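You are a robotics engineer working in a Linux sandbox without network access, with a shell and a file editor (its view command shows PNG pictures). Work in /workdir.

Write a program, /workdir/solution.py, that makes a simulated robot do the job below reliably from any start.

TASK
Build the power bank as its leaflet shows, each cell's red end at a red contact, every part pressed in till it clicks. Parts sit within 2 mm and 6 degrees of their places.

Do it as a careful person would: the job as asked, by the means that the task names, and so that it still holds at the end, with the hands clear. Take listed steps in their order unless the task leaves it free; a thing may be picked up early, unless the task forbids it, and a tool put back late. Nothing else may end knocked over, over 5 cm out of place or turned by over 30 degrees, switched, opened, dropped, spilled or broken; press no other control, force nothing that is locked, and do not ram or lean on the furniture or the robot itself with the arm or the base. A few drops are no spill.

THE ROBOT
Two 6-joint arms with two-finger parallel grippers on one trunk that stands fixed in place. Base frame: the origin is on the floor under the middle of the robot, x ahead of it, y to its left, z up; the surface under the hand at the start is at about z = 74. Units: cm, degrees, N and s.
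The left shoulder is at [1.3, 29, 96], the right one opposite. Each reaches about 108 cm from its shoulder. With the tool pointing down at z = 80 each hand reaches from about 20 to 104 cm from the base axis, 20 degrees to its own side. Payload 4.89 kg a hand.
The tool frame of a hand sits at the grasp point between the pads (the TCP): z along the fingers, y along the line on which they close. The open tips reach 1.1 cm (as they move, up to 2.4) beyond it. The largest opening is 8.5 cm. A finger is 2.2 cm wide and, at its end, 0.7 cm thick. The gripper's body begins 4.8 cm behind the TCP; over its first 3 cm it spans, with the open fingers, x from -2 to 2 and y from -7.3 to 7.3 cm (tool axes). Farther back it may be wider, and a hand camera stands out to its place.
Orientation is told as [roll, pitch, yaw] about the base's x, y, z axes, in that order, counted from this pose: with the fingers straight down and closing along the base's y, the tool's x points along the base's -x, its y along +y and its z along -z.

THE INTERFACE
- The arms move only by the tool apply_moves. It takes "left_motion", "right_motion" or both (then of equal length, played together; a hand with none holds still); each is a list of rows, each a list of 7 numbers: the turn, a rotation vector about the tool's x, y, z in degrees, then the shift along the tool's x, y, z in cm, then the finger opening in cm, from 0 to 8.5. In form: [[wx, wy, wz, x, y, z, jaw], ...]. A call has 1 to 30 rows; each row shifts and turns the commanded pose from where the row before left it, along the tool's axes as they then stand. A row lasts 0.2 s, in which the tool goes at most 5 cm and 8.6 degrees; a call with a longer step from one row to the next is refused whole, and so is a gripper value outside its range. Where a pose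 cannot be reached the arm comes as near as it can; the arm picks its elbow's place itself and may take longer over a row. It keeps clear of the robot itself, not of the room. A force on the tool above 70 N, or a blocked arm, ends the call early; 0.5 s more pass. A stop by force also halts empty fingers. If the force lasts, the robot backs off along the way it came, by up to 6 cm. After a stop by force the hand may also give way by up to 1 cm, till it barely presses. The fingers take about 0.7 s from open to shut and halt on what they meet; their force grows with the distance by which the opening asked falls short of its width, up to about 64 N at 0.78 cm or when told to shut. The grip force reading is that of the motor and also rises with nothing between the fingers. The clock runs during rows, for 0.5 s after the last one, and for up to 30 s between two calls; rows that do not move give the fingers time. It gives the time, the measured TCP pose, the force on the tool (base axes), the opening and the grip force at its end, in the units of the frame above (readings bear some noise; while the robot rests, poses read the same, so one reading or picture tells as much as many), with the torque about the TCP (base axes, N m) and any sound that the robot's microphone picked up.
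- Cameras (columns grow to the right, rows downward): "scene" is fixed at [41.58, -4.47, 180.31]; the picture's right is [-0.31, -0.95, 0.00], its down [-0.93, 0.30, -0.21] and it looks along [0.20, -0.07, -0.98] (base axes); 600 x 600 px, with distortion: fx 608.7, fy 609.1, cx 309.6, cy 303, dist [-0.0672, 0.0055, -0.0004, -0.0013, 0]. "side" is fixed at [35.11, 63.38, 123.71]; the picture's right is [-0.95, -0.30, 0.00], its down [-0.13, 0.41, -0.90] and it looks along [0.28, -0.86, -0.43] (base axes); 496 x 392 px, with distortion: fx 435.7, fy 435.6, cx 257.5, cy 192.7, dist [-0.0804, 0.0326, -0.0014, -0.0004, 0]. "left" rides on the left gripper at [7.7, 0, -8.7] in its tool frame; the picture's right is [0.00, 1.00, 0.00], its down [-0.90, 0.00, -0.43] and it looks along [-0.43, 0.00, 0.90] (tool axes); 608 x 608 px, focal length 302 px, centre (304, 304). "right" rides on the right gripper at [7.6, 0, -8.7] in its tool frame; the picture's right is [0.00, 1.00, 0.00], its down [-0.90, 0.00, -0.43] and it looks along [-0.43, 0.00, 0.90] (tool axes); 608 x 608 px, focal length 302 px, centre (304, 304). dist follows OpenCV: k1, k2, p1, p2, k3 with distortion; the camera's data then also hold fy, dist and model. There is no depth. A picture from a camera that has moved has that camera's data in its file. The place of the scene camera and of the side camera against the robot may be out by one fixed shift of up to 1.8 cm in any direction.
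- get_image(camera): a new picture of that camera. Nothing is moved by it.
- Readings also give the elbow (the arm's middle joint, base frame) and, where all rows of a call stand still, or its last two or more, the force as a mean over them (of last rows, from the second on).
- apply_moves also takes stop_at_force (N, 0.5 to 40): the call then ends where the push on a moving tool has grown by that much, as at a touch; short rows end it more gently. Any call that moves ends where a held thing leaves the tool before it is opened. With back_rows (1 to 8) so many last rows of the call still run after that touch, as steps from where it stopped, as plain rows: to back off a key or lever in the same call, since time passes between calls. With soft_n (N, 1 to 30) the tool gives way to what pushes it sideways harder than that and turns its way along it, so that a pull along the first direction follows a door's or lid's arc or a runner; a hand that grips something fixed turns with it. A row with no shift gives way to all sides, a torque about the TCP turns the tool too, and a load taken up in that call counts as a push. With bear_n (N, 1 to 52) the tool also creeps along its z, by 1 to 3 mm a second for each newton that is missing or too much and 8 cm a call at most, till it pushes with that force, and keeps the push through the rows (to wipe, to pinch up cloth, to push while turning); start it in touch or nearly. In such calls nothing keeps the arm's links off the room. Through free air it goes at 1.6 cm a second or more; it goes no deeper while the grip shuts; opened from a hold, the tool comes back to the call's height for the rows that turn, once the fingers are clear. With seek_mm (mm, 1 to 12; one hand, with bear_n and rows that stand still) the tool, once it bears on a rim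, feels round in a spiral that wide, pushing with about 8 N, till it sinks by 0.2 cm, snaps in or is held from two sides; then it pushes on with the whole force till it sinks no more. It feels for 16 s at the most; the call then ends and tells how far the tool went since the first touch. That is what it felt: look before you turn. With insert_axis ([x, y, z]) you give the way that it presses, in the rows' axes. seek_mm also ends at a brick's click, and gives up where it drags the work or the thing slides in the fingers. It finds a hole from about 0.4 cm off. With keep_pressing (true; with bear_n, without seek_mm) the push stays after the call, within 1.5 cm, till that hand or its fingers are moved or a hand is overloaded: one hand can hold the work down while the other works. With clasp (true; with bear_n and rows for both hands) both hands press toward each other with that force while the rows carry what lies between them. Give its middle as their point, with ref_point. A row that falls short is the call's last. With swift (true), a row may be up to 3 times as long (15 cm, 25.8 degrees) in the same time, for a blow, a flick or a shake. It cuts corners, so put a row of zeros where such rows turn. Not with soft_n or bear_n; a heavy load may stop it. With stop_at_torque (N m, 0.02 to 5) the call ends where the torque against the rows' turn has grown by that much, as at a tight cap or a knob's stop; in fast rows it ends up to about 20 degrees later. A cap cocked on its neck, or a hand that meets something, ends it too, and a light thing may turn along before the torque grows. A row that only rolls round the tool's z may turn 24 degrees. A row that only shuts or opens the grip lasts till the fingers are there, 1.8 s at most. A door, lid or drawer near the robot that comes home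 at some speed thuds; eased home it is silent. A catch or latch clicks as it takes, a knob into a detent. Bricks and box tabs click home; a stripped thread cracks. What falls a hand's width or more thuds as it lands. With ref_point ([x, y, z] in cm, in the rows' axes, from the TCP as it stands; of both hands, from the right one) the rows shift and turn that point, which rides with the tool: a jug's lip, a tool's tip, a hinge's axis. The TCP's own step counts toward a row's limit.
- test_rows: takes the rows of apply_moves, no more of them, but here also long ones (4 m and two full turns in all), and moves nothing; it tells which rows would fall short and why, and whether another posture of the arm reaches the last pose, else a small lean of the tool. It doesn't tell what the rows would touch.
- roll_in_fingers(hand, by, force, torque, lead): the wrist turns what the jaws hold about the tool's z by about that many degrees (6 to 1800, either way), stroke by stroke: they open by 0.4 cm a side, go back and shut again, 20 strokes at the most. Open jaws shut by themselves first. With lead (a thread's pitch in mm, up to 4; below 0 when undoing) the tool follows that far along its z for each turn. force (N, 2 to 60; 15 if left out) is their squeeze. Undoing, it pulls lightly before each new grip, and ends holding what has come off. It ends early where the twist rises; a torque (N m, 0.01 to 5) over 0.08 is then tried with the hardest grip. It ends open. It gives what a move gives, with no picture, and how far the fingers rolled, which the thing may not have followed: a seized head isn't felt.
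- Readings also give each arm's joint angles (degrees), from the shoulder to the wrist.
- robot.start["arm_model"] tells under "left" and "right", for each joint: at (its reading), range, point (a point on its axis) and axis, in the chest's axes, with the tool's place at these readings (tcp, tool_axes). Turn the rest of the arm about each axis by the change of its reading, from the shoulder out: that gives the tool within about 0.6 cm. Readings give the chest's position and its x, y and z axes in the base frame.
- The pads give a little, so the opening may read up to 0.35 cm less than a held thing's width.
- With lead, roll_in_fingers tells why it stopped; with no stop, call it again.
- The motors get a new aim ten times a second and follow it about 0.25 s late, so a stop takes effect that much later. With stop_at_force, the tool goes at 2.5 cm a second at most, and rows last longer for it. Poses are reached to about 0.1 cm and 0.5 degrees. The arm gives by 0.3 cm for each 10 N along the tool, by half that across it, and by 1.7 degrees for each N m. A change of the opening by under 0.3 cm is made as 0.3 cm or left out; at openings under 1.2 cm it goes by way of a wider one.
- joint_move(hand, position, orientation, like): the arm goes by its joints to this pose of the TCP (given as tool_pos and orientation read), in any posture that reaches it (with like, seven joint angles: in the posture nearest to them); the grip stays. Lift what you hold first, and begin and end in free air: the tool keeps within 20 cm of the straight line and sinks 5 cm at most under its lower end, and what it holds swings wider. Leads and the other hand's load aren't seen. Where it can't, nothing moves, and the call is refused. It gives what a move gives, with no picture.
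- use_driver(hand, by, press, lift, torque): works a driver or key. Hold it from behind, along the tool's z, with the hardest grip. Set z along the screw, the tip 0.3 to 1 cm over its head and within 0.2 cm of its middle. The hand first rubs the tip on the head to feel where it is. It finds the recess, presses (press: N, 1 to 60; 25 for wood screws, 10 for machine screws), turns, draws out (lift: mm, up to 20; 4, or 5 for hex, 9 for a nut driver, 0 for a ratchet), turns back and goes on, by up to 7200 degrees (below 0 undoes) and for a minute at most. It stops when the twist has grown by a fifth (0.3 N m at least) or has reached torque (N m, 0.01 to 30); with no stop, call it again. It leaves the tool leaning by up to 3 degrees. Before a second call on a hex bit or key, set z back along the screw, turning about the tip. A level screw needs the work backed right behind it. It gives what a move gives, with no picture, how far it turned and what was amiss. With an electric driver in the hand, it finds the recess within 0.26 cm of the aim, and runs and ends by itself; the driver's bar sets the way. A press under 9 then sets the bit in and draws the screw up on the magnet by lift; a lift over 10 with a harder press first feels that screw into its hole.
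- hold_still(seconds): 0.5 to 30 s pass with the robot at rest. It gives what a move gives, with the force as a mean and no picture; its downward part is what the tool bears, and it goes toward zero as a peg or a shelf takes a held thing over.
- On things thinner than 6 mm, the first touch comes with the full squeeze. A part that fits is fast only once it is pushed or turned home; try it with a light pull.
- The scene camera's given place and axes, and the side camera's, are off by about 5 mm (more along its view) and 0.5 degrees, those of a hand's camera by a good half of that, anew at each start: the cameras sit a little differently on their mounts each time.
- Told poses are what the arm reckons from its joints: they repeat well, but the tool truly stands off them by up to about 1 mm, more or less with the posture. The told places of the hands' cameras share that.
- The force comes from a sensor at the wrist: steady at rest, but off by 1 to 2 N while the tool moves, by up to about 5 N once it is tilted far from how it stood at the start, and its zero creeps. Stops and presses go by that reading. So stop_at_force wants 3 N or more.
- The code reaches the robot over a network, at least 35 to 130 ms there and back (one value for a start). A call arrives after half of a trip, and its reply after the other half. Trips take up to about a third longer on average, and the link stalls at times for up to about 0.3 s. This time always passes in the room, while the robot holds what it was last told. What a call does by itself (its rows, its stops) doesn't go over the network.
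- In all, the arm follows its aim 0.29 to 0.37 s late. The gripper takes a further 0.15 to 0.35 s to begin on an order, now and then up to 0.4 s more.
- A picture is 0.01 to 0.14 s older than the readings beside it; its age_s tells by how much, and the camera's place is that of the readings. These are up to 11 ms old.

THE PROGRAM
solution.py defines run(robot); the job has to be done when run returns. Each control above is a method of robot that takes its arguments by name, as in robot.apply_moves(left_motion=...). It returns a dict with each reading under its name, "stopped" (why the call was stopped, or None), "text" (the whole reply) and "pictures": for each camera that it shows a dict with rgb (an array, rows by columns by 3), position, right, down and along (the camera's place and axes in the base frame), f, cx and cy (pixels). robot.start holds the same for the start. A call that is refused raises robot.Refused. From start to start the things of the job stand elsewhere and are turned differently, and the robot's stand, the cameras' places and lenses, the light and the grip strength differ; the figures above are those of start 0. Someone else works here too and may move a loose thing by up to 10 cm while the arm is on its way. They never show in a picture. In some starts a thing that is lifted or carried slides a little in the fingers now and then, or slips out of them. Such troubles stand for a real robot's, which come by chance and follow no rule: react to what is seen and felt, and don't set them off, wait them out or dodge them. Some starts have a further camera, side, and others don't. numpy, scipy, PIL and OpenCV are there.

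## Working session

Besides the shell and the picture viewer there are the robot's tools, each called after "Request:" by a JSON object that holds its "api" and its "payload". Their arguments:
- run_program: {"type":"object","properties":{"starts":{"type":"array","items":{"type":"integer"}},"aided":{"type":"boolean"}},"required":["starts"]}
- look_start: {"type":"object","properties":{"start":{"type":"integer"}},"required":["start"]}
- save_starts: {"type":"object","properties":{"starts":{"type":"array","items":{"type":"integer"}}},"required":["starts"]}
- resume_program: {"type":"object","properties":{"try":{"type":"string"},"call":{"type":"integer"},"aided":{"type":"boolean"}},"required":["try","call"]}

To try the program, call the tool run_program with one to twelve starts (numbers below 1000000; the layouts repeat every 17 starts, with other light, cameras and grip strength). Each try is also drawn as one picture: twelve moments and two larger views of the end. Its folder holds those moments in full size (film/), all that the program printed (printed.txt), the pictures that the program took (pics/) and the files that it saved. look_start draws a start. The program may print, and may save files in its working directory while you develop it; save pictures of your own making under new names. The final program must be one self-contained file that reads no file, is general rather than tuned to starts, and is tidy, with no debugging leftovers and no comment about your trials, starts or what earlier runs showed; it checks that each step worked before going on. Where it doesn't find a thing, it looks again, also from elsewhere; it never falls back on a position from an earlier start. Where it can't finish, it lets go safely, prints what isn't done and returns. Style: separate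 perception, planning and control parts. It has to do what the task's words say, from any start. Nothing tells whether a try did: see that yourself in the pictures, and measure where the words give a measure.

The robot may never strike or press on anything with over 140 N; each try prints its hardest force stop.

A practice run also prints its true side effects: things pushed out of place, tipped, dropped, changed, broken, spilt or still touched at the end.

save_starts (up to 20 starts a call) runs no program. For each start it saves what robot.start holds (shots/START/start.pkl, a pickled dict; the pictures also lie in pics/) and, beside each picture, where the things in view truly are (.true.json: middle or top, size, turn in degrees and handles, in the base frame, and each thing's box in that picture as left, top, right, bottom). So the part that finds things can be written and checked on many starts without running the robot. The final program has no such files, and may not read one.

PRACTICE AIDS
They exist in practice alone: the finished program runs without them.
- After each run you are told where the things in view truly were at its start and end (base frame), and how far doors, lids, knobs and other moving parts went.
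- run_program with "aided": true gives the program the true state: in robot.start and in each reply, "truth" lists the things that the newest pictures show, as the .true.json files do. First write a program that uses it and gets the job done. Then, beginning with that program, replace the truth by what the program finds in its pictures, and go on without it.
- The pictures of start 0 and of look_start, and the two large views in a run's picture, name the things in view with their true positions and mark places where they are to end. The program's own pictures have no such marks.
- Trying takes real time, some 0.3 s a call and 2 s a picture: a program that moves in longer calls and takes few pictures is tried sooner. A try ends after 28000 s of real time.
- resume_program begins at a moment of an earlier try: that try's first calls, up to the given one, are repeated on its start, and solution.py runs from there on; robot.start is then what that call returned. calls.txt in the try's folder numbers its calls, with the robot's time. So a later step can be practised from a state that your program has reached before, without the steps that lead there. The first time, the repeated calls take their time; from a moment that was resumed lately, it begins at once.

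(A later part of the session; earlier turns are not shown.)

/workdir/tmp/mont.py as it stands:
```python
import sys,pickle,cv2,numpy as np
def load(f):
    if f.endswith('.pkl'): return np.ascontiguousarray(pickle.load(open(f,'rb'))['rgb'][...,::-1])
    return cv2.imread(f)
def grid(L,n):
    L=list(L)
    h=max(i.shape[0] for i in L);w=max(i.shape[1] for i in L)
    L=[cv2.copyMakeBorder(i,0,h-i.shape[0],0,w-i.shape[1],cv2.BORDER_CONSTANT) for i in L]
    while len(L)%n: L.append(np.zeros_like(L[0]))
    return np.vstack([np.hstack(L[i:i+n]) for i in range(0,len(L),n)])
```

```bash
cd /workdir && cat dev/base2.py
```

```text
import numpy as np, cv2, pickle, time
from scipy.spatial.transform import Rotation as Rot
R0=np.diag([-1.,1,-1])
def Rof(rpy): return Rot.from_euler('xyz',rpy,degrees=True).as_matrix()@R0
def Rz(a): return Rot.from_euler('z',a,degrees=True).as_matrix()
def tip(w): return np.interp(w,[0,2,3.5,5,6.8,8.5],[2.4,2.42,2.33,2.12,1.7,1.09])
class Arm:
    def __init__(s,robot,hand):
        s.r=robot;s.h=hand;s.take(robot.start);s.jaw=min(8.5,s.width);s.cp=s.p.copy();s.cR=s.R.copy()
    def take(s,d):
        s.d=d;s.p=np.array(d[s.h+'_tool_pos'],float);s.R=Rof(d[s.h+'_orientation']);s.width=d[s.h+'_gripper_width'];s.F=np.array(d[s.h+'_force'])
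    def heading(s,p):
        sg=1 if s.h=='right' else -1
        d=np.array(p[:2])-[6,-42*sg]
        return np.degrees(np.arctan2(d[1],d[0])-sg*np.arcsin(min(1,13.4/np.linalg.norm(d))))
    def split(s,p,R):
        z=R[:,2];ax=np.cross([0,0,-1.],z);n=np.linalg.norm(ax)
        lean=ax/max(n,1e-12)*np.arctan2(n,-z[2]);Y=Rot.from_rotvec(-lean).as_matrix()@R@R0
        yaw=np.degrees(np.arctan2(Y[1,0],Y[0,0]));h=s.heading(p-24.19*z)
        return h+(yaw-h+180)%360-180,lean
    def do(s,rows,**k):
        rows=[[float(x) for x in r] for r in rows]
        d=s.r.apply_moves(**{s.h+'_motion':rows},**k);s.take(d)
        for r in rows:
            s.cp=s.cp+s.cR@r[3:6];s.cR=s.cR@Rot.from_rotvec(r[:3],degrees=True).as_matrix()
        if d['stopped'] or 'bear_n' in k or 'soft_n' in k: s.cp=s.p.copy();s.cR=s.R.copy()
        elif np.abs(s.F).max()<2:
            w=1 if np.linalg.norm(s.p-s.cp)>0.15 else 0.2
            s.cp=s.cp+w*(s.p-s.cp);s.cR=Rot.from_rotvec(w*Rot.from_matrix(s.R@s.cR.T).as_rotvec()).as_matrix()@s.cR
        return d
    def go(s,p,R=None,jaw=None,step=4.5,**k):
        if R is None:R=s.cR
        if jaw is not None:s.jaw=jaw
        p=np.array(p,float);y0,l0=s.split(s.cp,s.cR);y1,l1=s.split(p,R)
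        n=max(1,int(np.ceil(max(np.linalg.norm(p-s.cp)/step,(abs(y1-y0)+np.degrees(np.linalg.norm(l1-l0)))/8))))
        rows=[];Rc=s.cR
        for i in range(1,n+1):
            f=i/n;Rn=Rot.from_rotvec(l0+(l1-l0)*f).as_matrix()@Rof([0,0,y0+(y1-y0)*f])
            rows.append([*Rot.from_matrix(Rc.T@Rn).as_rotvec(degrees=True),*(Rc.T@(p-s.cp)/n),s.jaw]);Rc=Rn
        for i in range(0,n,30):
            d=s.do(rows[i:i+30],**k)
            if d['stopped']:break
        if not k and (d['stopped'] or np.linalg.norm(s.p-p)>0.25): print('go',np.round(p,2),'err',np.round(s.p-p,2),(d['stopped'] or '')[:90])
        return d
    def fine(s,p,R=None,n=6):
        if R is None:R=s.cR
        s.go(p,R)
        for i in range(n):
            e=s.p-p
            if np.abs(e[:2]).max()<0.026:break
            a=s.cR.T@(p-s.cp);w=np.array([np.cos(2.4*i),np.sin(2.4*i),-1])*0.15
            t=Rot.from_matrix(s.cR.T@R).as_rotvec(degrees=True)
            s.do([[*t,*(a+w),s.jaw],[0]*6+[s.jaw],[0,0,0,*-w,s.jaw]])
        if np.abs((s.p-p)[:2]).max()>0.026: print('fine',np.round(s.p-p,2))
    def snap(s,name):
        d=s.r.get_image(camera=s.h);pic=d['pictures'][s.h]
        pic=dict(pic,tcp=s.p,R=s.R,width=s.width,truth=d.get('truth'))
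        pickle.dump(pic,open(name+'.pkl','wb'));return pic
    def truth(s,name,near=None):
        L=[t for t in s.r.get_image(camera=s.h)['truth'] if name in t['name']]
        if near is not None: L.sort(key=lambda t:np.linalg.norm(np.array(t['centre'])-near))
        return L[0] if L else None
    def say(a,tag):
        d=a.d;print(tag,np.round(a.p[:2],2),'tip',round(a.p[2]-tip(a.width)-74,2),'F',a.F,'w',a.width,(d['stopped'] or '')[:14],d.get('heard',''))
    def grip(a,j): a.jaw=j;a.do([[0]*6+[j]]*2)
    def down(a,dz,f,step=0.1):
        n=min(30,int(np.ceil(dz/step)));return a.go(a.cp-[0,0,dz],step=dz/n+1e-6,stop_at_force=f)
    def up(a,dz): a.go(a.p+[0,0,dz])
    def push(a,F,n=9,st=0.2,v=True):
        o=[]
        for i in range(n):
            a.do([[0,0,0,0,0,st,a.jaw]]);o.append(f"{a.p[2]-tip(a.width)-74:.2f}:{a.F[2]:.0f}{a.d.get('heard','')}")
            if a.F[2]>F or 'heard' in a.d:break
        print('  push',' '.join(o));return 'heard' in a.d
def brief(t): return t and (t['name'][:9],t['centre'],t['yaw'],t['tilt'],t['foot_top_z'])
def pick(a,c,yaw,tipz,w,op=1.2,sq=0.3,lift=5):
    a.go([c[0],c[1],83],Rof([0,0,yaw]),jaw=w+op);a.fine(np.array([c[0],c[1],tipz+tip(w)]),Rof([0,0,yaw]));a.grip(w-sq);a.up(lift)
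def press(a,P,yaw,top,F=45,jaw=0):
    a.go([P[0],P[1],top+tip(jaw)+1.5],Rof([0,0,yaw]),jaw=jaw);a.down(2.5,4);r=a.push(F,12);a.up(3);return r
def base(a,name='white'):
    t=a.truth(name);return np.array(t['centre'])*[1,1,0],t['yaw']
```

```bash
cd /workdir && cat tmp/pt.py tmp/t1.py dev/e7.py dev/e6.py; ls runs/014_start16; cat runs/014_start16/printed.txt | head -80
```

```text
import sys,pickle,glob,time,importlib.util
src=open('/workdir/dev/p1_model.py').read()+open('/workdir/dev/p2_perception.py').read()
open('/workdir/tmp/_pp.py','w').write(src)
from _pp import *
from mont import grid
np.set_printoptions(precision=2,suppress=True,linewidth=170)
CAL=np.array([0.096,-0.049,0.137,-0.139,0.157,-0.017])
EY={}
def eye(s,h):
    if (s,h) not in EY:
        e=Eye();EY[s,h]=e;mk(pickle.load(open(f'/workdir/runs/007_start{s}/sv_{h}0.pkl','rb')),e)
        if (s,h)==(16,'r'): e.correction=twist(np.r_[CAL[3:],CAL[:3]])
    return EY[s,h]
def mk(p,e):
    H=frame(*p['tcp']);H[:3,:3]=p['R']@np.diag([-1,1,-1]);v=View(p,e,H,p['width'],74);v.truth=p['truth'];return v
def V(f,h='r'):
    f='/workdir/runs/'+f+'.pkl';s=int(f.split('start')[1].split('/')[0]);return mk(pickle.load(open(f,'rb')),eye(s,h))
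NAMES={WHITE:'white bottom',GREY:'grey middle',CELL:'lithium',TORCH:'torch',BOARD:'control',FUSE:'fuse',DISPLAY:'charge',COVER:'top cover',PANE:'pane',BUTTON:'button'}
def truths(v,part):
    return [frame(t['centre'][0],t['centre'][1],t['centre'][2] if part is CELL else t['centre'][2]-t['size'][2]/2,t['yaw']) for t in v.truth if NAMES[part] in t['name']]
def draw(v,part,pose,solids=(),zoom=None,size=600,gain=110):
    o=Outline(v,part,pose,solids,2.5);off,tr=o.edges()
    P=o.pixels if len(o.pixels) else np.array([[304,304.]])
    c=(P.max(0)+P.min(0))/2;z=zoom or size/((P.max(0)-P.min(0)).max()+24)
    A=np.array([[z,0,size/2-z*c[0]],[0,z,size/2-z*c[1]]])
    im=cv2.warpAffine(np.clip((v.image[...,::-1]*gain),0,255).astype(np.uint8),A,(size,size),flags=cv2.INTER_CUBIC)
    for p,n,f,t in zip(o.pixels,o.normals,off,tr):
        a=A@[*p,1];b=A@[*(p+n*f),1]
        if t>0.1: cv2.line(im,tuple(int(x*8) for x in a),tuple(int(x*8) for x in b),(0,255,255),1,cv2.LINE_AA,3)
        cv2.circle(im,tuple(int(x*8) for x in a),9,(255,0,255) if t>0.1 else (255,100,0),-1,cv2.LINE_AA,3)
    return im
def fmt(T): return f'({T[0,3]:.2f},{T[1,3]:.2f},{T[2,3]:.2f}) y{yaw_of(T):.1f} p{pitch_of(T):.1f}'
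def alltruth(s):
    import json
    T={}
    for f in glob.glob(f'/workdir/shots/{s}/pics/*.true.json'):
        for t in json.load(open(f))['things']: T[t['name'],tuple(t['centre'])]=t
    for f in glob.glob(f'/workdir/runs/007_start{s}/*.pkl'):
        for t in pickle.load(open(f,'rb'))['truth']: T[t['name'],tuple(t['centre'])]=t
    return list(T.values())
from pt import *
W={p:1 for p in NAMES};W[CELL]=8;W[FUSE]=2;ims=[]
for s in (4,9,12,16):
  AT=alltruth(s);t0=time.time()
  vs=[V(f'007_start{s}/sv_{n}',n[0]) for n in ('r0','r1','l0','l1')];room=Room(74);room.chart(vs);vs[0].truth=AT
  F=inventory(vs,W,room,[]);print('==',s,'wall',room.wall,f'{time.time()-t0:.1f}s')
  for part,R in F.items():
    T=truths(vs[0],part);o=[]
    for sc,p in R[:W[part]+2]:
        d=[apart(p,t) for t in T]
        if d and min(d)<1.5: t=T[np.argmin(d)];k=len(part.turns);o.append(f'{sc:.2f}[{min(d):.1f},{wrapped((yaw_of(p)-yaw_of(t))*k)/k:.0f}]')
        else:o.append(f'X{sc:.2f}({p[0,3]:.0f},{p[1,3]:.0f})')
    print(' ',part.name[:7],' '.join(o))
  im=np.dstack([np.nan_to_num(room.plan_of(vs,'shine'))*120+100,room.bare*120,np.nan_to_num(room.plan_of(vs,'paper'))*255]).clip(0,255).astype(np.uint8)
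  for j,x in enumerate(room.front): im[int((x-25)*2),j]=255
  im[:,int((room.wall+85)*2)]=255
  ims.append(cv2.resize(im[::-1,::-1],None,fx=3,fy=3,interpolation=0))
cv2.imwrite('a.png',grid(ims,2))
def run(robot):
    a=Arm(robot,'right');a.grip(0.3)
    for k,(c,v) in enumerate((((74.4,-28.9),0.9),((68.9,-28.3),-0.9))):
        if k:
            pick(a,np.array(c)+Rz(-96)[:2,0]*0.5,-96,75.85,1.1,sq=0.8);a.go([45.8,-16,85],Rof([0,0,-90]))
        C,Y=base(a,'grey');P=C+Rz(Y)@[5.5+0.5,v,0]
        if k: a.fine(np.array([P[0],P[1],74+3.14+1.25+0.3+2.41]),Rof([0,0,Y]))
        a.snap(f'fuseover{k}');a.push(40,16)
        print(brief(a.truth('fuse',a.p)));a.snap(f'fuseset{k}');a.grip(1.5);a.up(3);a.snap(f'fusein{k}');print(brief(a.truth('fuse',a.p)),brief(a.truth('grey')))
    robot.hold_still(seconds=0.5)
    pick(a,[75.6,-18.6],-86,75.8,1.8);a.go([45.2,-17,84],Rof([0,0,-90]));C,Y=base(a,'grey');P=C+Rz(Y)@[7.52,-0.6,0];a.fine(np.array([P[0],P[1],80.8]),Rof([0,0,Y]));a.snap('dispover')
    a.push(4,14,0.15);a.grip(2.2);a.up(3);a.snap('displaid')
    press(a,P,Y,78.2);a.snap('dispin')
    R=Rof([0,-27,-99]);q=np.array([71,-52.1,0])+Rz(-9)@[0,-2.55-1.0-1.0,74.75];q=q-R[:,2]*tip(8)
    a.go([65,-35,88],Rof([0,0,-99]),jaw=8);a.go(q+[0,12,8],R);a.go(q+[0,0,4],R);a.go(q,R,step=1);a.go(q+[0,8,0],R,step=0.7);a.go(a.p+[0,-1,5]);t=a.truth('cover');a.go([70,-40,85])
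    pick(a,t['centre'],t['yaw'],74.3,5.1,2,lift=7);a.snap('coverheld')
    a.go([51,-10,84],Rof([0,0,-90]));a.snap('coverside');C,Y=base(a,'grey');print(C,Y,brief(a.truth('cover')))
    a.fine(C+[0,0,74+3.28+0.3+2.1+1.3],Rof([0,0,Y]));a.snap('coverover');robot.hold_still(seconds=0.5);a.push(6,14,0.15);print(brief(a.truth('cover')));a.grip(7);a.up(4);a.snap('coverlaid');print(brief(a.truth('cover')))
    for u in (0,4.5,-6.5):
        C,Y=base(a,'cover');r=press(a,C+Rz(Y)@[u,0,0],Y,79,60);print(brief(a.truth('cover')))
        if r:break
    a.go(C+[0,-9,83],jaw=3);a.snap('coverin')
    robot.hold_still(seconds=0.5)
    pick(a,[73.7,-35.5],-103,75.35,2.3);a.snap('paneheld');a.go([45.2,-17,84],Rof([0,0,-90]));C,Y=base(a,'cover');P=C+Rz(Y)@[7.52,-0.6,0];a.fine(np.array([P[0],P[1],74+4.6+2.42+0.7]),Rof([0,0,Y]));a.snap('paneover');print(C,Y,brief(a.truth('pane')))
    a.push(4,14,0.15);print(brief(a.truth('pane')));a.grip(2.7);a.up(3);a.snap('panelaid');print(brief(a.truth('pane')))
    press(a,P,Y,78.7);a.snap('panein');print(brief(a.truth('pane')))
    robot.hold_still(seconds=0.5)
    pick(a,[44.2,-44.8],-90,74.75,1.2,lift=8);a.snap('buttonheld');a.go([47.2,-17,84],Rof([0,0,-90]));C,Y=base(a,'cover');P=C+Rz(Y)@[7.52,1.5,0];a.fine(np.array([P[0],P[1],74+4.6+2.42+0.75+0.4]),Rof([0,0,Y]));a.snap('buttonover');print(C,Y,brief(a.truth('button')))
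    robot.hold_still(seconds=0.5)
    a.push(6,14,0.15);print(brief(a.truth('button')));a.grip(1.7);a.up(3);a.snap('buttonlaid');print(brief(a.truth('button')))
    press(a,P,Y,79.4);a.go(a.p+[0,-2,1],jaw=4);a.snap('buttonin');print(brief(a.truth('button')))
CELLS=[((57.5,-2.7,75.4),90),((61.7,-2.7,75.4),-90),((61.7,6.7,75.4),90),((65.9,6.7,75.4),-90),((48.6,14.1,74.9),16),((79.8,9.9,74.9),-108)]
def cell(a,c,y,u,v,z,nm,bn):
    pick(a,c,y,c[2]-0.3,1.84)
    a.go([45,-10-u,83],Rof([0,0,-90]));C,Y=base(a,bn)
    P=C+Rz(Y)@[u,v,0];a.fine(np.array([P[0],P[1],79.8+z]),Rof([0,0,Y]));a.snap(nm+'over');a.down(3,4);a.say('set');a.grip(2.3);a.up(3);a.snap(nm+'laid')
    press(a,P,Y,76.6+z);a.snap(nm+'in');print(brief(a.truth('cell',P+[0,0,75.2+z])))
def run(robot):
    a=Arm(robot,'right');l=Arm(robot,'left')
    l.go([55,35,105])
    pick(a,[49.9,-23],-16.75,74.2,5.1,2);a.go([45,-10,80],Rof([0,0,90]));a.down(5,5,.2);a.grip(7);a.up(8)
    for k,(u,v) in enumerate(((-5.72,1.11),(-5.72,-1.11),(1.39,1.11),(1.39,-1.11))): cell(a,*CELLS[k],u,v,0,f'c{k}','white')
    pick(a,[70,-17.9],-104,75.8,2.2);a.go([45,-17,82],Rof([0,0,-90]));C,Y=base(a);P=C+Rz(Y)@[7.31,0,0];a.fine(np.array([P[0],P[1],79]),Rof([0,0,Y]));a.snap('torchover');a.down(3,4);a.say('set');a.grip(2.8);a.up(3);a.snap('torchlaid')
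    press(a,P,Y,75.6);a.snap('torchin')
    pick(a,[55.5,-40.6],-86,75.0,5.1,2);a.snap('greyheld')
    a.go([50.5,-10,82],Rof([0,0,-90]));a.snap('greyside');C,Y=base(a);print(C,Y,brief(a.truth('grey')))
    a.fine(C+[0,0,80.2],Rof([0,0,Y]));a.snap('greyover');a.down(3,4);a.say('set');print(brief(a.truth('grey')));a.snap('greyset')
    robot.hold_still(seconds=0.5)
    a.grip(4);a.push(45,14);print(brief(a.truth('grey')),brief(a.truth('white')));a.grip(7);a.up(4);a.snap('greyin')
    for i in (-5,5): a.go(C+[0,i,82]);a.snap(f'greyin{i}')
buttonheld.pkl
buttonin.pkl
buttonlaid.pkl
buttonover.pkl
calls.txt
coverheld.pkl
coverin.pkl
coverlaid.pkl
coverover.pkl
coverside.pkl
dispin.pkl
displaid.pkl
dispover.pkl
film
film.png
fusein0.pkl
fusein1.pkl
fuseover0.pkl
fuseover1.pkl
fuseset0.pkl
fuseset1.pkl
paneheld.pkl
panein.pkl
panelaid.pkl
paneover.pkl
pics
printed.txt
solution.py
  push 4.71:1 4.53:1 4.42:4 4.33:6 4.28:10 4.26:16 4.21:20 4.20:24 3.88:18 3.68:21snap
('red blade', [47.1, -15.4, 77.2], -88.0, 0, [76.4, 78.0])
go [ 47.09 -16.    83.11] err [-0.09  0.05 -0.81] 
('red blade', [47.1, -15.4, 77.2], -88.0, 0, [76.4, 78.0]) ('grey midd', [46.0, -9.9, 76.4], -88.0, 0, [75.2, 77.6])
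  push 4.47:1 4.37:3 4.29:6 4.22:9 4.21:13 4.17:18 4.17:21 4.14:26 4.09:30 3.83:31 3.73:31 3.56:34 3.54:39 3.55:42
('red blade', [45.5, -15.3, 77.7], -89.0, 13, [76.8, 78.5])
go [ 45.52 -15.75  83.02] err [-0.2  -0.15 -1.68] 
('red blade', [45.5, -15.3, 77.8], -90.0, 31, [76.8, 78.7]) ('grey midd', [46.4, -9.9, 76.4], -86.0, 0, [75.2, 77.6])
  push 4.28:1 4.11:0 3.99:0 3.81:1 3.67:0 3.63:5
  push 4.11:5 4.08:10 3.97:13snap
[46.4 -9.9  0. ] -86.0 ('teal top ', [51.0, -10.0, 82.2], -90.0, 0, [81.6, 82.9])
  push 4.67:-0 4.55:-0 4.40:0 4.29:0 4.08:1 4.02:2 3.98:5 3.95:8
('teal top ', [46.4, -9.9, 78.3], -87.0, 1, [77.5, 79.1])
go [46.4  -9.87 84.05] err [-0.01 -0.06 -0.3 ] 
('teal top ', [46.5, -9.9, 78.2], -86.0, 2, [77.3, 79.2])
  push 4.87:5 4.84:10 4.81:15 4.80:17 4.79:23 4.78:27 4.77:33 4.73:37 4.72:43 4.71:45 4.70:50 4.68:55
('teal top ', [46.7, -9.8, 78.2], -86.0, 2, [77.3, 79.1])
  push 4.94:5 4.91:10 4.90:13 4.87:18 4.86:22 4.83:36 4.80:32 4.78:35 4.76:39 4.70:44 4.69:47 4.67:52
('teal top ', [46.8, -9.7, 78.2], -86.0, 2, [77.3, 79.1])
  push 4.71:5 4.66:10 4.63:12 4.61:18 4.60:22 4.59:27 4.59:32 4.58:36 4.58:39 4.57:44 4.56:48 4.56:52
('teal top ', [47.0, -9.6, 78.2], -86.0, 2, [77.3, 79.1])
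[47.  -9.6  0. ] -86.0 ('smoked wi', [46.9, -17.1, 79.5], -86.0, 1, [79.3, 79.7])
  push 5.19:1 5.04:2 4.98:4
('smoked wi', [47.0, -17.1, 79.1], -86.0, 0, [79.0, 79.3])
('smoked wi', [46.8, -17.2, 79.1], -88.0, 2, [78.9, 79.3])
  push 5.09:5 5.00:8 4.96:12 4.92:14 4.89:20 4.88:25 4.87:30 4.86:36 4.85:38 4.77:42snap
('smoked wi', [47.0, -17.0, 79.0], -87.0, 2, [78.8, 79.2])
[47.3 -9.5  0. ] -88.0 ('orange po', [49.1, -17.0, 79.7], -20.0, 0, [79.1, 80.3])
  push 5.54:0 5.45:0 5.24:0 5.14:0 5.01:2 4.91:4 4.90:4 4.90:9
('orange po', [49.2, -16.9, 78.8], -20.0, 0, [78.2, 79.4])
('orange po', [49.2, -16.8, 79.0], -21.0, 2, [78.4, 79.7])
  push 5.38:6 5.35:9 5.33:13 5.30:17 5.24:22 5.22:25 5.21:30 5.20:35 5.15:38snap
('orange po', [49.6, -16.9, 78.8], -11.0, 4, [78.1, 79.4])
```

View /workdir/start0/pics/000_scene.png

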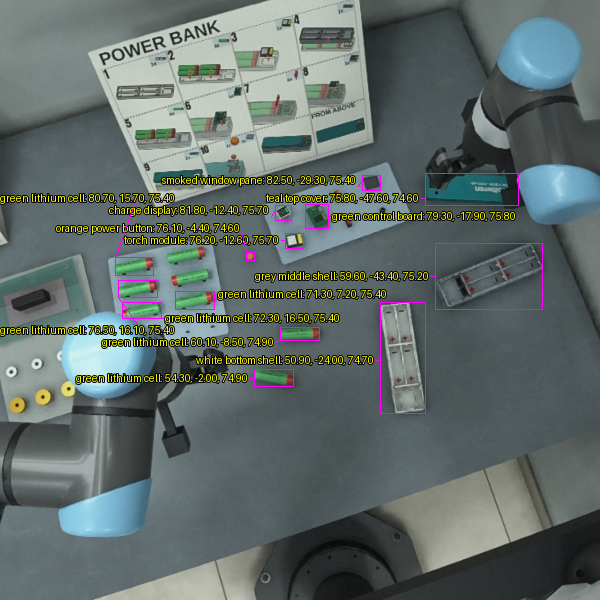

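```bash
cd /workdir && python3 -c "
import pickle,json
d=pickle.load(open('shots/0/start.pkl','rb'))
print(d.keys())
print(json.dumps(d['arm_model'],default=str)[:3000])
import glob
t=json.load(open(glob.glob('shots/0/pics/*scene.true.json')[0]))
for x in (t if isinstance(t,list) else t.get('things',t)): print(x)
" | cut -c1-1800 | head -60; cat tmp/tab.py
```

```text
dict_keys(['stopped', 'text', 'time', 'left_tool_pos', 'left_orientation', 'left_force', 'left_torque', 'left_gripper_width', 'left_grip_force', 'left_joint angles', 'left_elbow', 'right_tool_pos', 'right_orientation', 'right_force', 'right_torque', 'right_gripper_width', 'right_grip_force', 'right_joint angles', 'right_elbow', 'chest position', 'chest axes', 'pictures', 'arm_model'])
{"left": {"at": [20.07, 15.06, 0.0, 97.38, 112.47, 89.98, 20.08], "range": [[-170.0, 170.0], [-95.0, 112.0], [0.0, 0.0], [2.0, 164.0], [-66.0, 273.0], [-170.0, 170.0], [-175.0, 175.0]], "point": [[6.0, 42.0, 0.0], [1.27, 29.04, 0.0], [1.27, 29.04, 0.0], [16.13, 37.55, 41.04], [50.17, 25.12, 26.07], [45.81, 13.19, 26.07], [55.2, 9.76, 16.08]], "axis": [[0.0, 0.0, -1.0], [0.3431, 0.9393, 0.0], [0.0, 0.0, 0.0], [0.3431, 0.9393, 0.0], [-0.3431, -0.9393, 0.0], [0.9393, -0.3431, 0.0004], [-0.0003, 0.0004, 1.0]], "slides": [false, false, false, false, false, false, false], "tcp": [55.21, 9.75, 1.87], "tool_axes": [[-1.0, -0.0002, -0.0003], [-0.0002, 1.0, -0.0004], [0.0003, -0.0004, -1.0]]}, "right": {"at": [-8.44, 22.72, 0.0, 86.26, 109.06, 90.17, -8.62], "range": [[-170.0, 170.0], [-95.0, 112.0], [0.0, 0.0], [2.0, 164.0], [-66.0, 273.0], [-170.0, 170.0], [-175.0, 175.0]], "point": [[6.0, -42.0, 0.0], [8.02, -28.35, 0.0], [8.02, -28.35, 0.0], [22.34, -43.72, 39.2], [59.01, -49.15, 26.45], [60.87, -36.59, 26.45], [70.77, -38.09, 16.46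]], "axis": [[0.0, 0.0, 1.0], [0.1467, 0.9892, 0.0], [0.0, 0.0, 0.0], [0.1467, 0.9892, 0.0], [-0.1467, -0.9892, 0.0], [-0.9892, 0.1467, -0.0013], [0.0009, -0.0032, -1.0]], "slides": [false, false, false, false, false, false, false], "tcp": [70.79, -38.14, 2.26], "tool_axes": [[-1.0, -0.0032, -0.0009], [-0.0032, 1.0, -0.0032], [0.0009, -0.0032, -1.0]]}}
{'name': 'white bottom shell', 'centre': [50.9, -24.0, 74.7], 'size': [18.6, 5.1, 1.5], 'yaw': 169.0, 'tilt': 0, 'foot_top_z': [74.0, 75.5], 'box': [380, 302, 425, 413]}
{'name': 'grey middle shell', 'centre': [59.6, -43.4, 75.2], 'size': [18.6, 5.1, 2.4], 'yaw': 94.0, 'tilt': 0, 'foot_top_z': [74.0, 76.4], 'box': [435, 243, 542, 309]}
{'name': 'torch module', 'centre': [76.2, -12.6, 75.7], 'size': [2.8, 2.2, 0.9], 'yaw': -96.0, 'tilt': 0, 'foot_top_z': [75.3, 76.2], 'box': [285, 233, 303, 248]}
{'name': 'green control board', 'centre': [79.3, -17.9, 75.8], 'size': [2.7, 4.0, 1.1], 'yaw': -82.0, 'tilt': 0, 'foot_top_z': [75.3, 76.4], 'box': [305, 204, 328, 228]}
{'name': 'charge display', 'centre': [81.8, -12.4, 75.7], 'size': [2.2, 1.8, 0.9], 'yaw': -78.0, 'tilt': 0, 'foot_top_z': [75.3, 76.2], 'box': [275, 205, 291, 220]}
{'name': 'red blade fuse', 'centre': [82.3, -22.7, 75.4], 'size': [0.4, 1.1, 1.6], 'yaw': -88.0, 'tilt': 0, 'foot_top_z': [74.6, 76.2]}
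{'name': 'red blade fuse', 'centre': [76.7, -23.0, 75.4], 'size': [0.4, 1.1, 1.6], 'yaw': -88.0, 'tilt': 0, 'foot_top_z': [74.6, 76.2]}
{'name': 'teal top cover', 'centre': [75.8, -47.6, 74.6], 'size': [18.6, 5.1, 1.3], 'yaw': 69.0, 'tilt': 0, 'foot_top_z': [74.0, 75.3], 'box': [425, 173, 518, 205]}
{'name': 'smoked window pane', 'centre': [82.5, -29.3, 75.4], 'size': [2.7, 2.3, 0.3], 'yaw': -95.0, 'tilt': 0, 'foot_top_z': [75.3, 75.6], 'box': [362, 175, 380, 190]}
{'name': 'orange power button', 'centre': [76.1, -4.4, 74.6], 'size': [1.2, 1.2, 1.2], 'yaw': -1.0, 'tilt': 0, 'foot_top_z': [74.0, 75.2], 'box': [246, 252, 254, 260]}
{'name': 'green lithium cell', 'centre': [54.3, -2.0, 74.9], 'size': [6.5, 1.8, 1.8], 'yaw': -118.0, 'tilt': 0, 'foot_top_z': [74.0, 75.8], 'box': [254, 369, 293, 386]}
{'name': 'green lithium cell', 'centre': [72.3, 16.5, 75.4], 'size': [6.5, 1.8, 1.8], 'yaw': 84.0, 'tilt': 2, 'foot_top_z': [74.5, 76.4], 'box': [122, 302, 161, 318]}
{'name': 'green lithium cell', 'centre': [76.5, 16.1, 75.4], 'size': [6.5, 1.8, 1.8], 'yaw': -96.0, 'tilt': 2, 'foot_top_z': [74.5, 76.4], 'box': [118, 280, 157, 297]}
{'name': 'green lithium cell', 'centre': [80.7, 15.7, 75.4], 'size': [6.5, 1.8, 1.8], 'yaw': -96.0, 'tilt': 2, 'foot_top_z': [74.5, 76.4], 'box': [115, 257, 153, 275]}
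{'name': 'green lithium cell', 'centre': [60.1, -8.5, 74.9], 'size': [6.5, 1.8, 1.8], 'yaw': -105.0, 'tilt': 0, 'foot_top_z': [74.0, 75.8], 'box': [280, 327, 319, 340]}
{'name': 'green lithium cell', 'centre': [71.3, 7.2, 75.4], 'size': [6.5, 1.8, 1.8], 'yaw': -96.0, 'tilt': 2, 'foot_top_z': [74.5, 76.4], 'box': [175, 291, 214, 309]}
import json,glob,pickle
for s in range(17):
    T={}
    for f in glob.glob(f'shots/{s}/pics/*.true.json'):
        for t in json.load(open(f))['things']:
            T[(t['name'],tuple(t['centre']))]=t
    d=pickle.load(open(f'shots/{s}/start.pkl','rb'))
    print('==',s,d['left_tool_pos'],d['right_tool_pos'],d['chest position'],list(d['pictures']), d['arm_model']['left']['point'][0])
    out={}
    for (n,c),t in sorted(T.items()):
        out.setdefault(n.split()[-1] if 'shell' not in n else n.split()[0],[]).append(f"{c[0]:.0f},{c[1]:.0f},{c[2]}/{t['yaw']:.0f}"+(f"t{t['tilt']}" if t['tilt'] else ''))
    print(' | '.join(k+' '+' '.join(v) for k,v in out.items()))
```

```bash
cd /workdir && python3 tmp/tab.py | cut -c1-620; cd tmp; python3 -c "
from pt import *
ims=[]
for n in ('fuseover0','fuseset0','fusein0','fuseover1','fuseset1','fusein1'):
    p=pickle.load(open(f'/workdir/runs/014_start16/{n}.pkl','rb'))
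    im=p['rgb'][250:450,204:404,::-1]
    ims.append(cv2.resize(im,None,fx=2.5,fy=2.5,interpolation=cv2.INTER_CUBIC))
cv2.imwrite('a.png',grid(ims,3))
"
```

```text
== 0 [55.21, 9.78, 97.86] [70.77, -38.14, 98.27] [0.0, -0.0, 95.98] ['scene', 'right', 'left', 'side'] [6.0, 42.0, 0.0]
display 82,-12,75.7/-78 | board 79,-18,75.8/-82 | cell 54,-2,74.9/-118 60,-8,74.9/-105 71,7,75.4/-96t2 72,16,75.4/84t2 76,16,75.4/-96t2 81,16,75.4/-96t2 | grey 60,-43,75.2/94 | button 76,-4,74.6/-1 | fuse 77,-23,75.4/-88 82,-23,75.4/-88 | pane 82,-29,75.4/-95 | cover 76,-48,74.6/69 | module 76,-13,75.7/-96 | white 51,-24,74.7/169
== 1 [55.16, 9.88, 102.52] [61.14, -31.37, 102.75] [0.01, 0.02, 95.98] ['scene', 'right', 'left', 'side'] [6.0, 42.0, 0.0]
display 80,-8,75.7/-80 | board 77,-14,75.8/-84 | cell 44,10,74.9/18 54,10,74.9/-15 67,2,75.4/-90t2 67,22,74.9/-41t131 71,12,75.4/-90t2 75,12,75.4/-90t2 | grey 48,-29,75.2/-20 | button 56,-9,74.6/68 | fuse 75,-19,75.4/-90 80,-19,75.4/-90 | pane 80,-25,75.4/-97 | cover 75,-45,74.6/-105 | module 75,-8,75.7/-98 | white 65,-25,74.7/-96
== 2 [56.63, 19.68, 99.84] [55.28, -28.76, 101.62] [0.03, 0.01, 96.0] ['scene', 'right', 'left', 'side'] [6.0, 42.0, 0.0]
display 85,-7,75.7/-80 | board 82,-13,75.8/-84 | cell 50,7,74.9/-45 58,-2,74.9/-1 72,2,75.4/-90t2 72,12,75.4/90t2 73,21,74.9/14 80,12,75.4/-90t2 | grey 51,-37,75.2/-145 | button 73,-16,74.6/127 | fuse 80,-18,75.4/-90 85,-18,75.4/-90 | pane 85,-24,75.4/-97 | cover 75,-41,74.6/76 | module 80,-7,75.7/-98 | white 59,-13,74.7/138
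== 3 [53.39, 17.14, 107.45] [67.18, -37.06, 101.17] [0.01, -0.01, 96.01] ['scene', 'right', 'left', 'side'] [6.0, 42.0, 0.0]
display 75,-7,75.7/-80 | board 72,-13,75.8/-84 | cell 40,1,74.9/-88 58,2,75.4/90t2 62,2,75.4/-90t2 62,20,74.9/-139 66,12,75.4/-90t2 83,15,74.9/2 | grey 49,-39,75.2/46 | button 49,-4,74.6/-50 | fuse 70,-18,75.4/-90 75,-18,75.4/-90 | pane 75,-24,75.4/-97 | cover 76,-40,74.6/-95 | module 70,-7,75.7/-98 | white 54,-17,74.7/55
== 4 [63.43, 23.61, 100.17] [46.66, -31.1, 99.02] [0.01, 0.0, 95.99] ['scene', 'right', 'left', 'side'] [6.0, 42.0, 0.0]
display 79,-9,75.7/-80 | board 76,-15,75.8/-84 | cell 50,-3,74.9/141 54,11,74.9/96 64,19,74.9/20 67,1,75.4/93t11 67,12,75.4/90t2 80,11,75.2/-164t14 | grey 43,-19,75.2/100 | button 67,-27,74.6/-59 | fuse 73,-20,75.4/-90 79,-20,75.4/-90 | pane 79,-26,75.4/-97 | cover 69,-50,74.6/-16 | module 73,-9,75.7/-98 | white 58,-13,74.7/-13
== 5 [59.54, 12.77, 102.89] [51.71, -36.39, 107.61] [0.01, -0.01, 95.98] ['scene', 'right', 'left', 'side'] [6.0, 42.0, 0.0]
display 85,-12,75.7/-80 | board 82,-18,75.8/-84 | cell 53,-10,74.9/-75 67,-12,74.9/-37 68,-3,75.4/90t2 69,6,75.4/-13 76,7,75.4/-90t2 80,7,75.4/-90t2 | grey 65,-32,75.2/-8 | button 75,-22,74.6/36 | fuse 80,-23,75.4/-90 85,-23,75.4/-90 | pane 85,-29,75.4/-97 | cover 79,-47,74.6/-100 | module 80,-12,75.7/-98 | white 63,-20,74.7/180
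== 6 [55.18, 9.88, 98.06] [48.79, -39.05, 99.11] [0.0, -0.01, 96.0] ['scene', 'right', 'left', 'side'] [6.0, 42.0, 0.0]
display 75,-17,75.7/-80 | board 72,-23,75.8/-84 | cell 42,4,74.9/51 48,-11,74.9/129t129 57,10,74.9/-51 62,-8,75.4/-90t2 66,2,75.4/-90t2 80,5,74.9/70t109 | grey 42,-40,75.2/-8 | button 56,-11,75.1/-81 | fuse 70,-28,75.4/-90 75,-28,75.4/-90 | pane 75,-34,75.4/-97 | cover 64,-55,74.6/-100 | module 70,-17,75.7/-98 | white 50,-25,74.7/-26
== 7 [65.5, 19.01, 98.22] [53.26, -30.61, 104.04] [-0.0, 0.0, 95.99] ['scene', 'right', 'left', 'side'] [6.0, 42.0, 0.0]
display 80,-7,75.7/-80 | board 77,-13,75.8/-84 | cell 57,10,75.2/-27t169 61,3,75.4/3t11 67,2,75.4/-90t2 68,21,74.9/-153 71,12,75.4/-90t2 80,20,74.9/-159 | grey 63,-34,75.2/116 | button 42,-21,74.6/111 | fuse 74,-18,75.4/-90 80,-18,75.4/-90 | pane 80,-24,75.4/-97 | cover 78,-45,74.6/-120 | module 74,-7,75.7/-98 | white 50,-8,74.7/93
== 8 [58.03, 15.61, 105.31] [55.48, -23.87, 107.07] [0.0, -0.01, 95.99] ['scene', 'right', 'left', 'side'] [6.0, 42.0, 0.0]
display 80,-7,75.7/-80 | board 77,-13,75.8/-84 | cell 50,9,74.9/3 58,7,75.3/-175t6 67,2,75.4/-90t2 67,12,75.4/90t2 72,21,74.9/155 85,14,74.9/-10 | grey 46,-36,75.2/-45 | button 63,-27,74.6/-19 | fuse 74,-18,75.4/-90 80,-18,75.4/-90 | pane 80,-24,75.4/-97 | cover 69,-41,74.6/62 | module 74,-7,75.7/-98 | white 51,-16,74.7/-135
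== 9 [54.75, 12.3, 100.62] [52.68, -29.39, 108.49] [-0.0, 0.01, 96.0] ['scene', 'right', 'left', 'side'] [6.0, 42.0, 0.0]
display 77,-14,75.7/-73 | board 75,-20,75.8/-77 | cell 46,7,74.9/34 54,6,74.9/-78 66,20,75.1/-94t4 67,2,75.4/-90t2 71,12,75.4/-90t2 75,12,75.4/-90t2 | grey 51,-42,75.2/-119 | button 66,-6,74.6/176 | fuse 73,-25,75.4/-83 79,-25,75.4/-83 | pane 79,-31,75.4/-90 | cover 71,-49,74.6/-174 | module 72,-15,75.7/-91 | white 51,-12,74.7/-82
== 10 [55.02, 10.83, 107.8] [45.3, -33.09, 105.5] [-0.01, -0.0, 96.0] ['scene', 'right', 'left', 'side'] [6.0, 42.0, 0.0]
display 73,-8,75.7/-77 | board 71,-14,75.8/-81 | cell 49,-6,74.9/-15 50,3,74.9/-37 60,14,75.4/-104t11 62,2,75.4/-90t2 66,12,75.4/-90t2 80,11,74.9/75 | grey 47,-29,75.2/102 | button 79,-19,74.6/-102 | fuse 68,-19,75.4/-87 74,-19,75.4/-87 | pane 74,-25,75.4/-94 | cover 78,-47,74.6/-5 | module 68,-9,75.7/-95 | white 56,-26,74.7/-88
== 11 [53.59, 16.51, 104.1] [67.92, -41.19, 98.63] [0.01, -0.01, 95.99] ['scene', 'right', 'left', 'side'] [6.0, 42.0, 0.0]
display 75,-7,75.7/-80 | board 72,-13,75.8/-84 | cell 41,-1,74.9/96 56,8,75.4/171t11 62,2,75.4/-90t2 63,21,74.9/-23 66,12,75.4/-90t2 68,19,75.2/-114t175 | grey 55,-43,75.2/104 | button 58,-11,74.6/-142 | fuse 70,-18,75.4/-90 75,-18,75.4/-90 | pane 75,-24,75.4/-97 | cover 70,-46,74.6/62 | module 70,-7,75.7/-98 | white 44,-22,74.7/-29
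== 12 [55.92, 3.73, 102.48] [55.03, -35.24, 100.67] [-0.02, 0.0, 96.01] ['scene', 'right', 'left', 'side'] [6.0, 42.0, 0.0]
display 75,-18,75.7/-75 | board 73,-24,75.8/-79 | cell 53,13,74.9/9t27 58,-7,75.4/89t2 62,-7,75.4/-91t2 63,2,75.4/89t2 67,7,75.4/-92t3 80,4,74.9/50 | grey 44,-48,75.2/74 | button 54,-13,74.6/3 | fuse 71,-29,75.4/-85 76,-28,75.4/-85 | pane 77,-35,75.4/-92 | cover 72,-55,74.6/-87 | module 70,-18,75.7/-93 | white 47,-25,74.7/-180
== 13 [63.94, 21.88, 100.18] [52.27, -20.17, 104.21] [0.01, 0.01, 96.0] ['scene', 'right', 'left', 'side'] [6.0, 42.0, 0.0]
display 80,-7,75.7/-80 | board 77,-13,75.8/-84 | cell 62,0,75.5/-75t2 62,12,75.4/-90t2 67,2,75.4/-90t2 67,12,75.4/90t2 71,2,75.4/90t2 71,12,75.4/-90t2 75,12,75.4/-90t2 | grey 44,-39,75.2/-48 | button 62,-30,74.6/88 | fuse 80,-18,75.4/-90 | pane 80,-24,75.4/-97 | cover 78,-43,74.6/77 | module 74,-7,75.7/-98 | white 44,11,74.7/-97
== 14 [69.34, 21.87, 101.02] [57.75, -32.49, 99.25] [0.0, 0.0, 95.99] ['scene', 'right', 'left', 'side'] [6.0, 42.0, 0.0]
display 86,-9,75.7/-77 | board 84,-14,75.8/-81 | cell 66,-0,75.4/-97t1 66,19,74.9/-172 70,11,75.4/176t120 72,2,75.4/-90t2 79,12,75.4/11t11 88,9,74.9/76 | grey 60,-45,75.2/-144 | button 72,-16,74.6/-126 | fuse 81,-20,75.4/-87 87,-19,75.4/-87 | pane 87,-26,75.4/-94 | cover 83,-43,74.6/64 | module 81,-9,75.7/-95 | white 56,-15,74.7/175
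== 15 [55.01, 10.74, 104.94] [67.98, -41.55, 98.58] [-0.02, 0.0, 96.01] ['scene', 'right', 'left', 'side'] [6.0, 42.0, 0.0]
display 80,-17,75.7/-80 | board 77,-23,75.8/-84 | cell 59,2,75.4/0t8 62,-8,75.4/90t2 67,-8,75.4/-90t2 67,2,75.4/90t2 71,2,75.4/-90t2 83,4,74.9/148 | grey 50,-47,75.2/-84 | button 83,-11,74.6/-76 | fuse 74,-28,75.4/-90 80,-28,75.4/-90 | pane 80,-34,75.4/-97 | cover 64,-55,74.6/-78 | module 74,-17,75.7/-98 | white 59,-22,74.7/-21
== 16 [55.07, 10.38, 101.26] [64.09, -45.91, 100.41] [-0.01, -0.0, 96.01] ['scene', 'right', 'left', 'side'] [6.0, 42.0, 0.0]
display 76,-19,75.7/-86 | board 72,-24,75.8/-90 | cell 49,14,74.9/16 58,-3,75.4/90t2 62,-3,75.4/-90t2 62,7,75.4/90t2 66,7,75.4/-90t2 80,10,74.9/-108t26 | grey 56,-41,75.2/-86 | button 44,-45,74.6/-22 | fuse 69,-28,75.4/-96 74,-29,75.4/-96 | pane 74,-36,75.4/-103 | cover 71,-52,74.6/-9 | module 70,-18,75.7/-104 | white 50,-23,74.7/163
```

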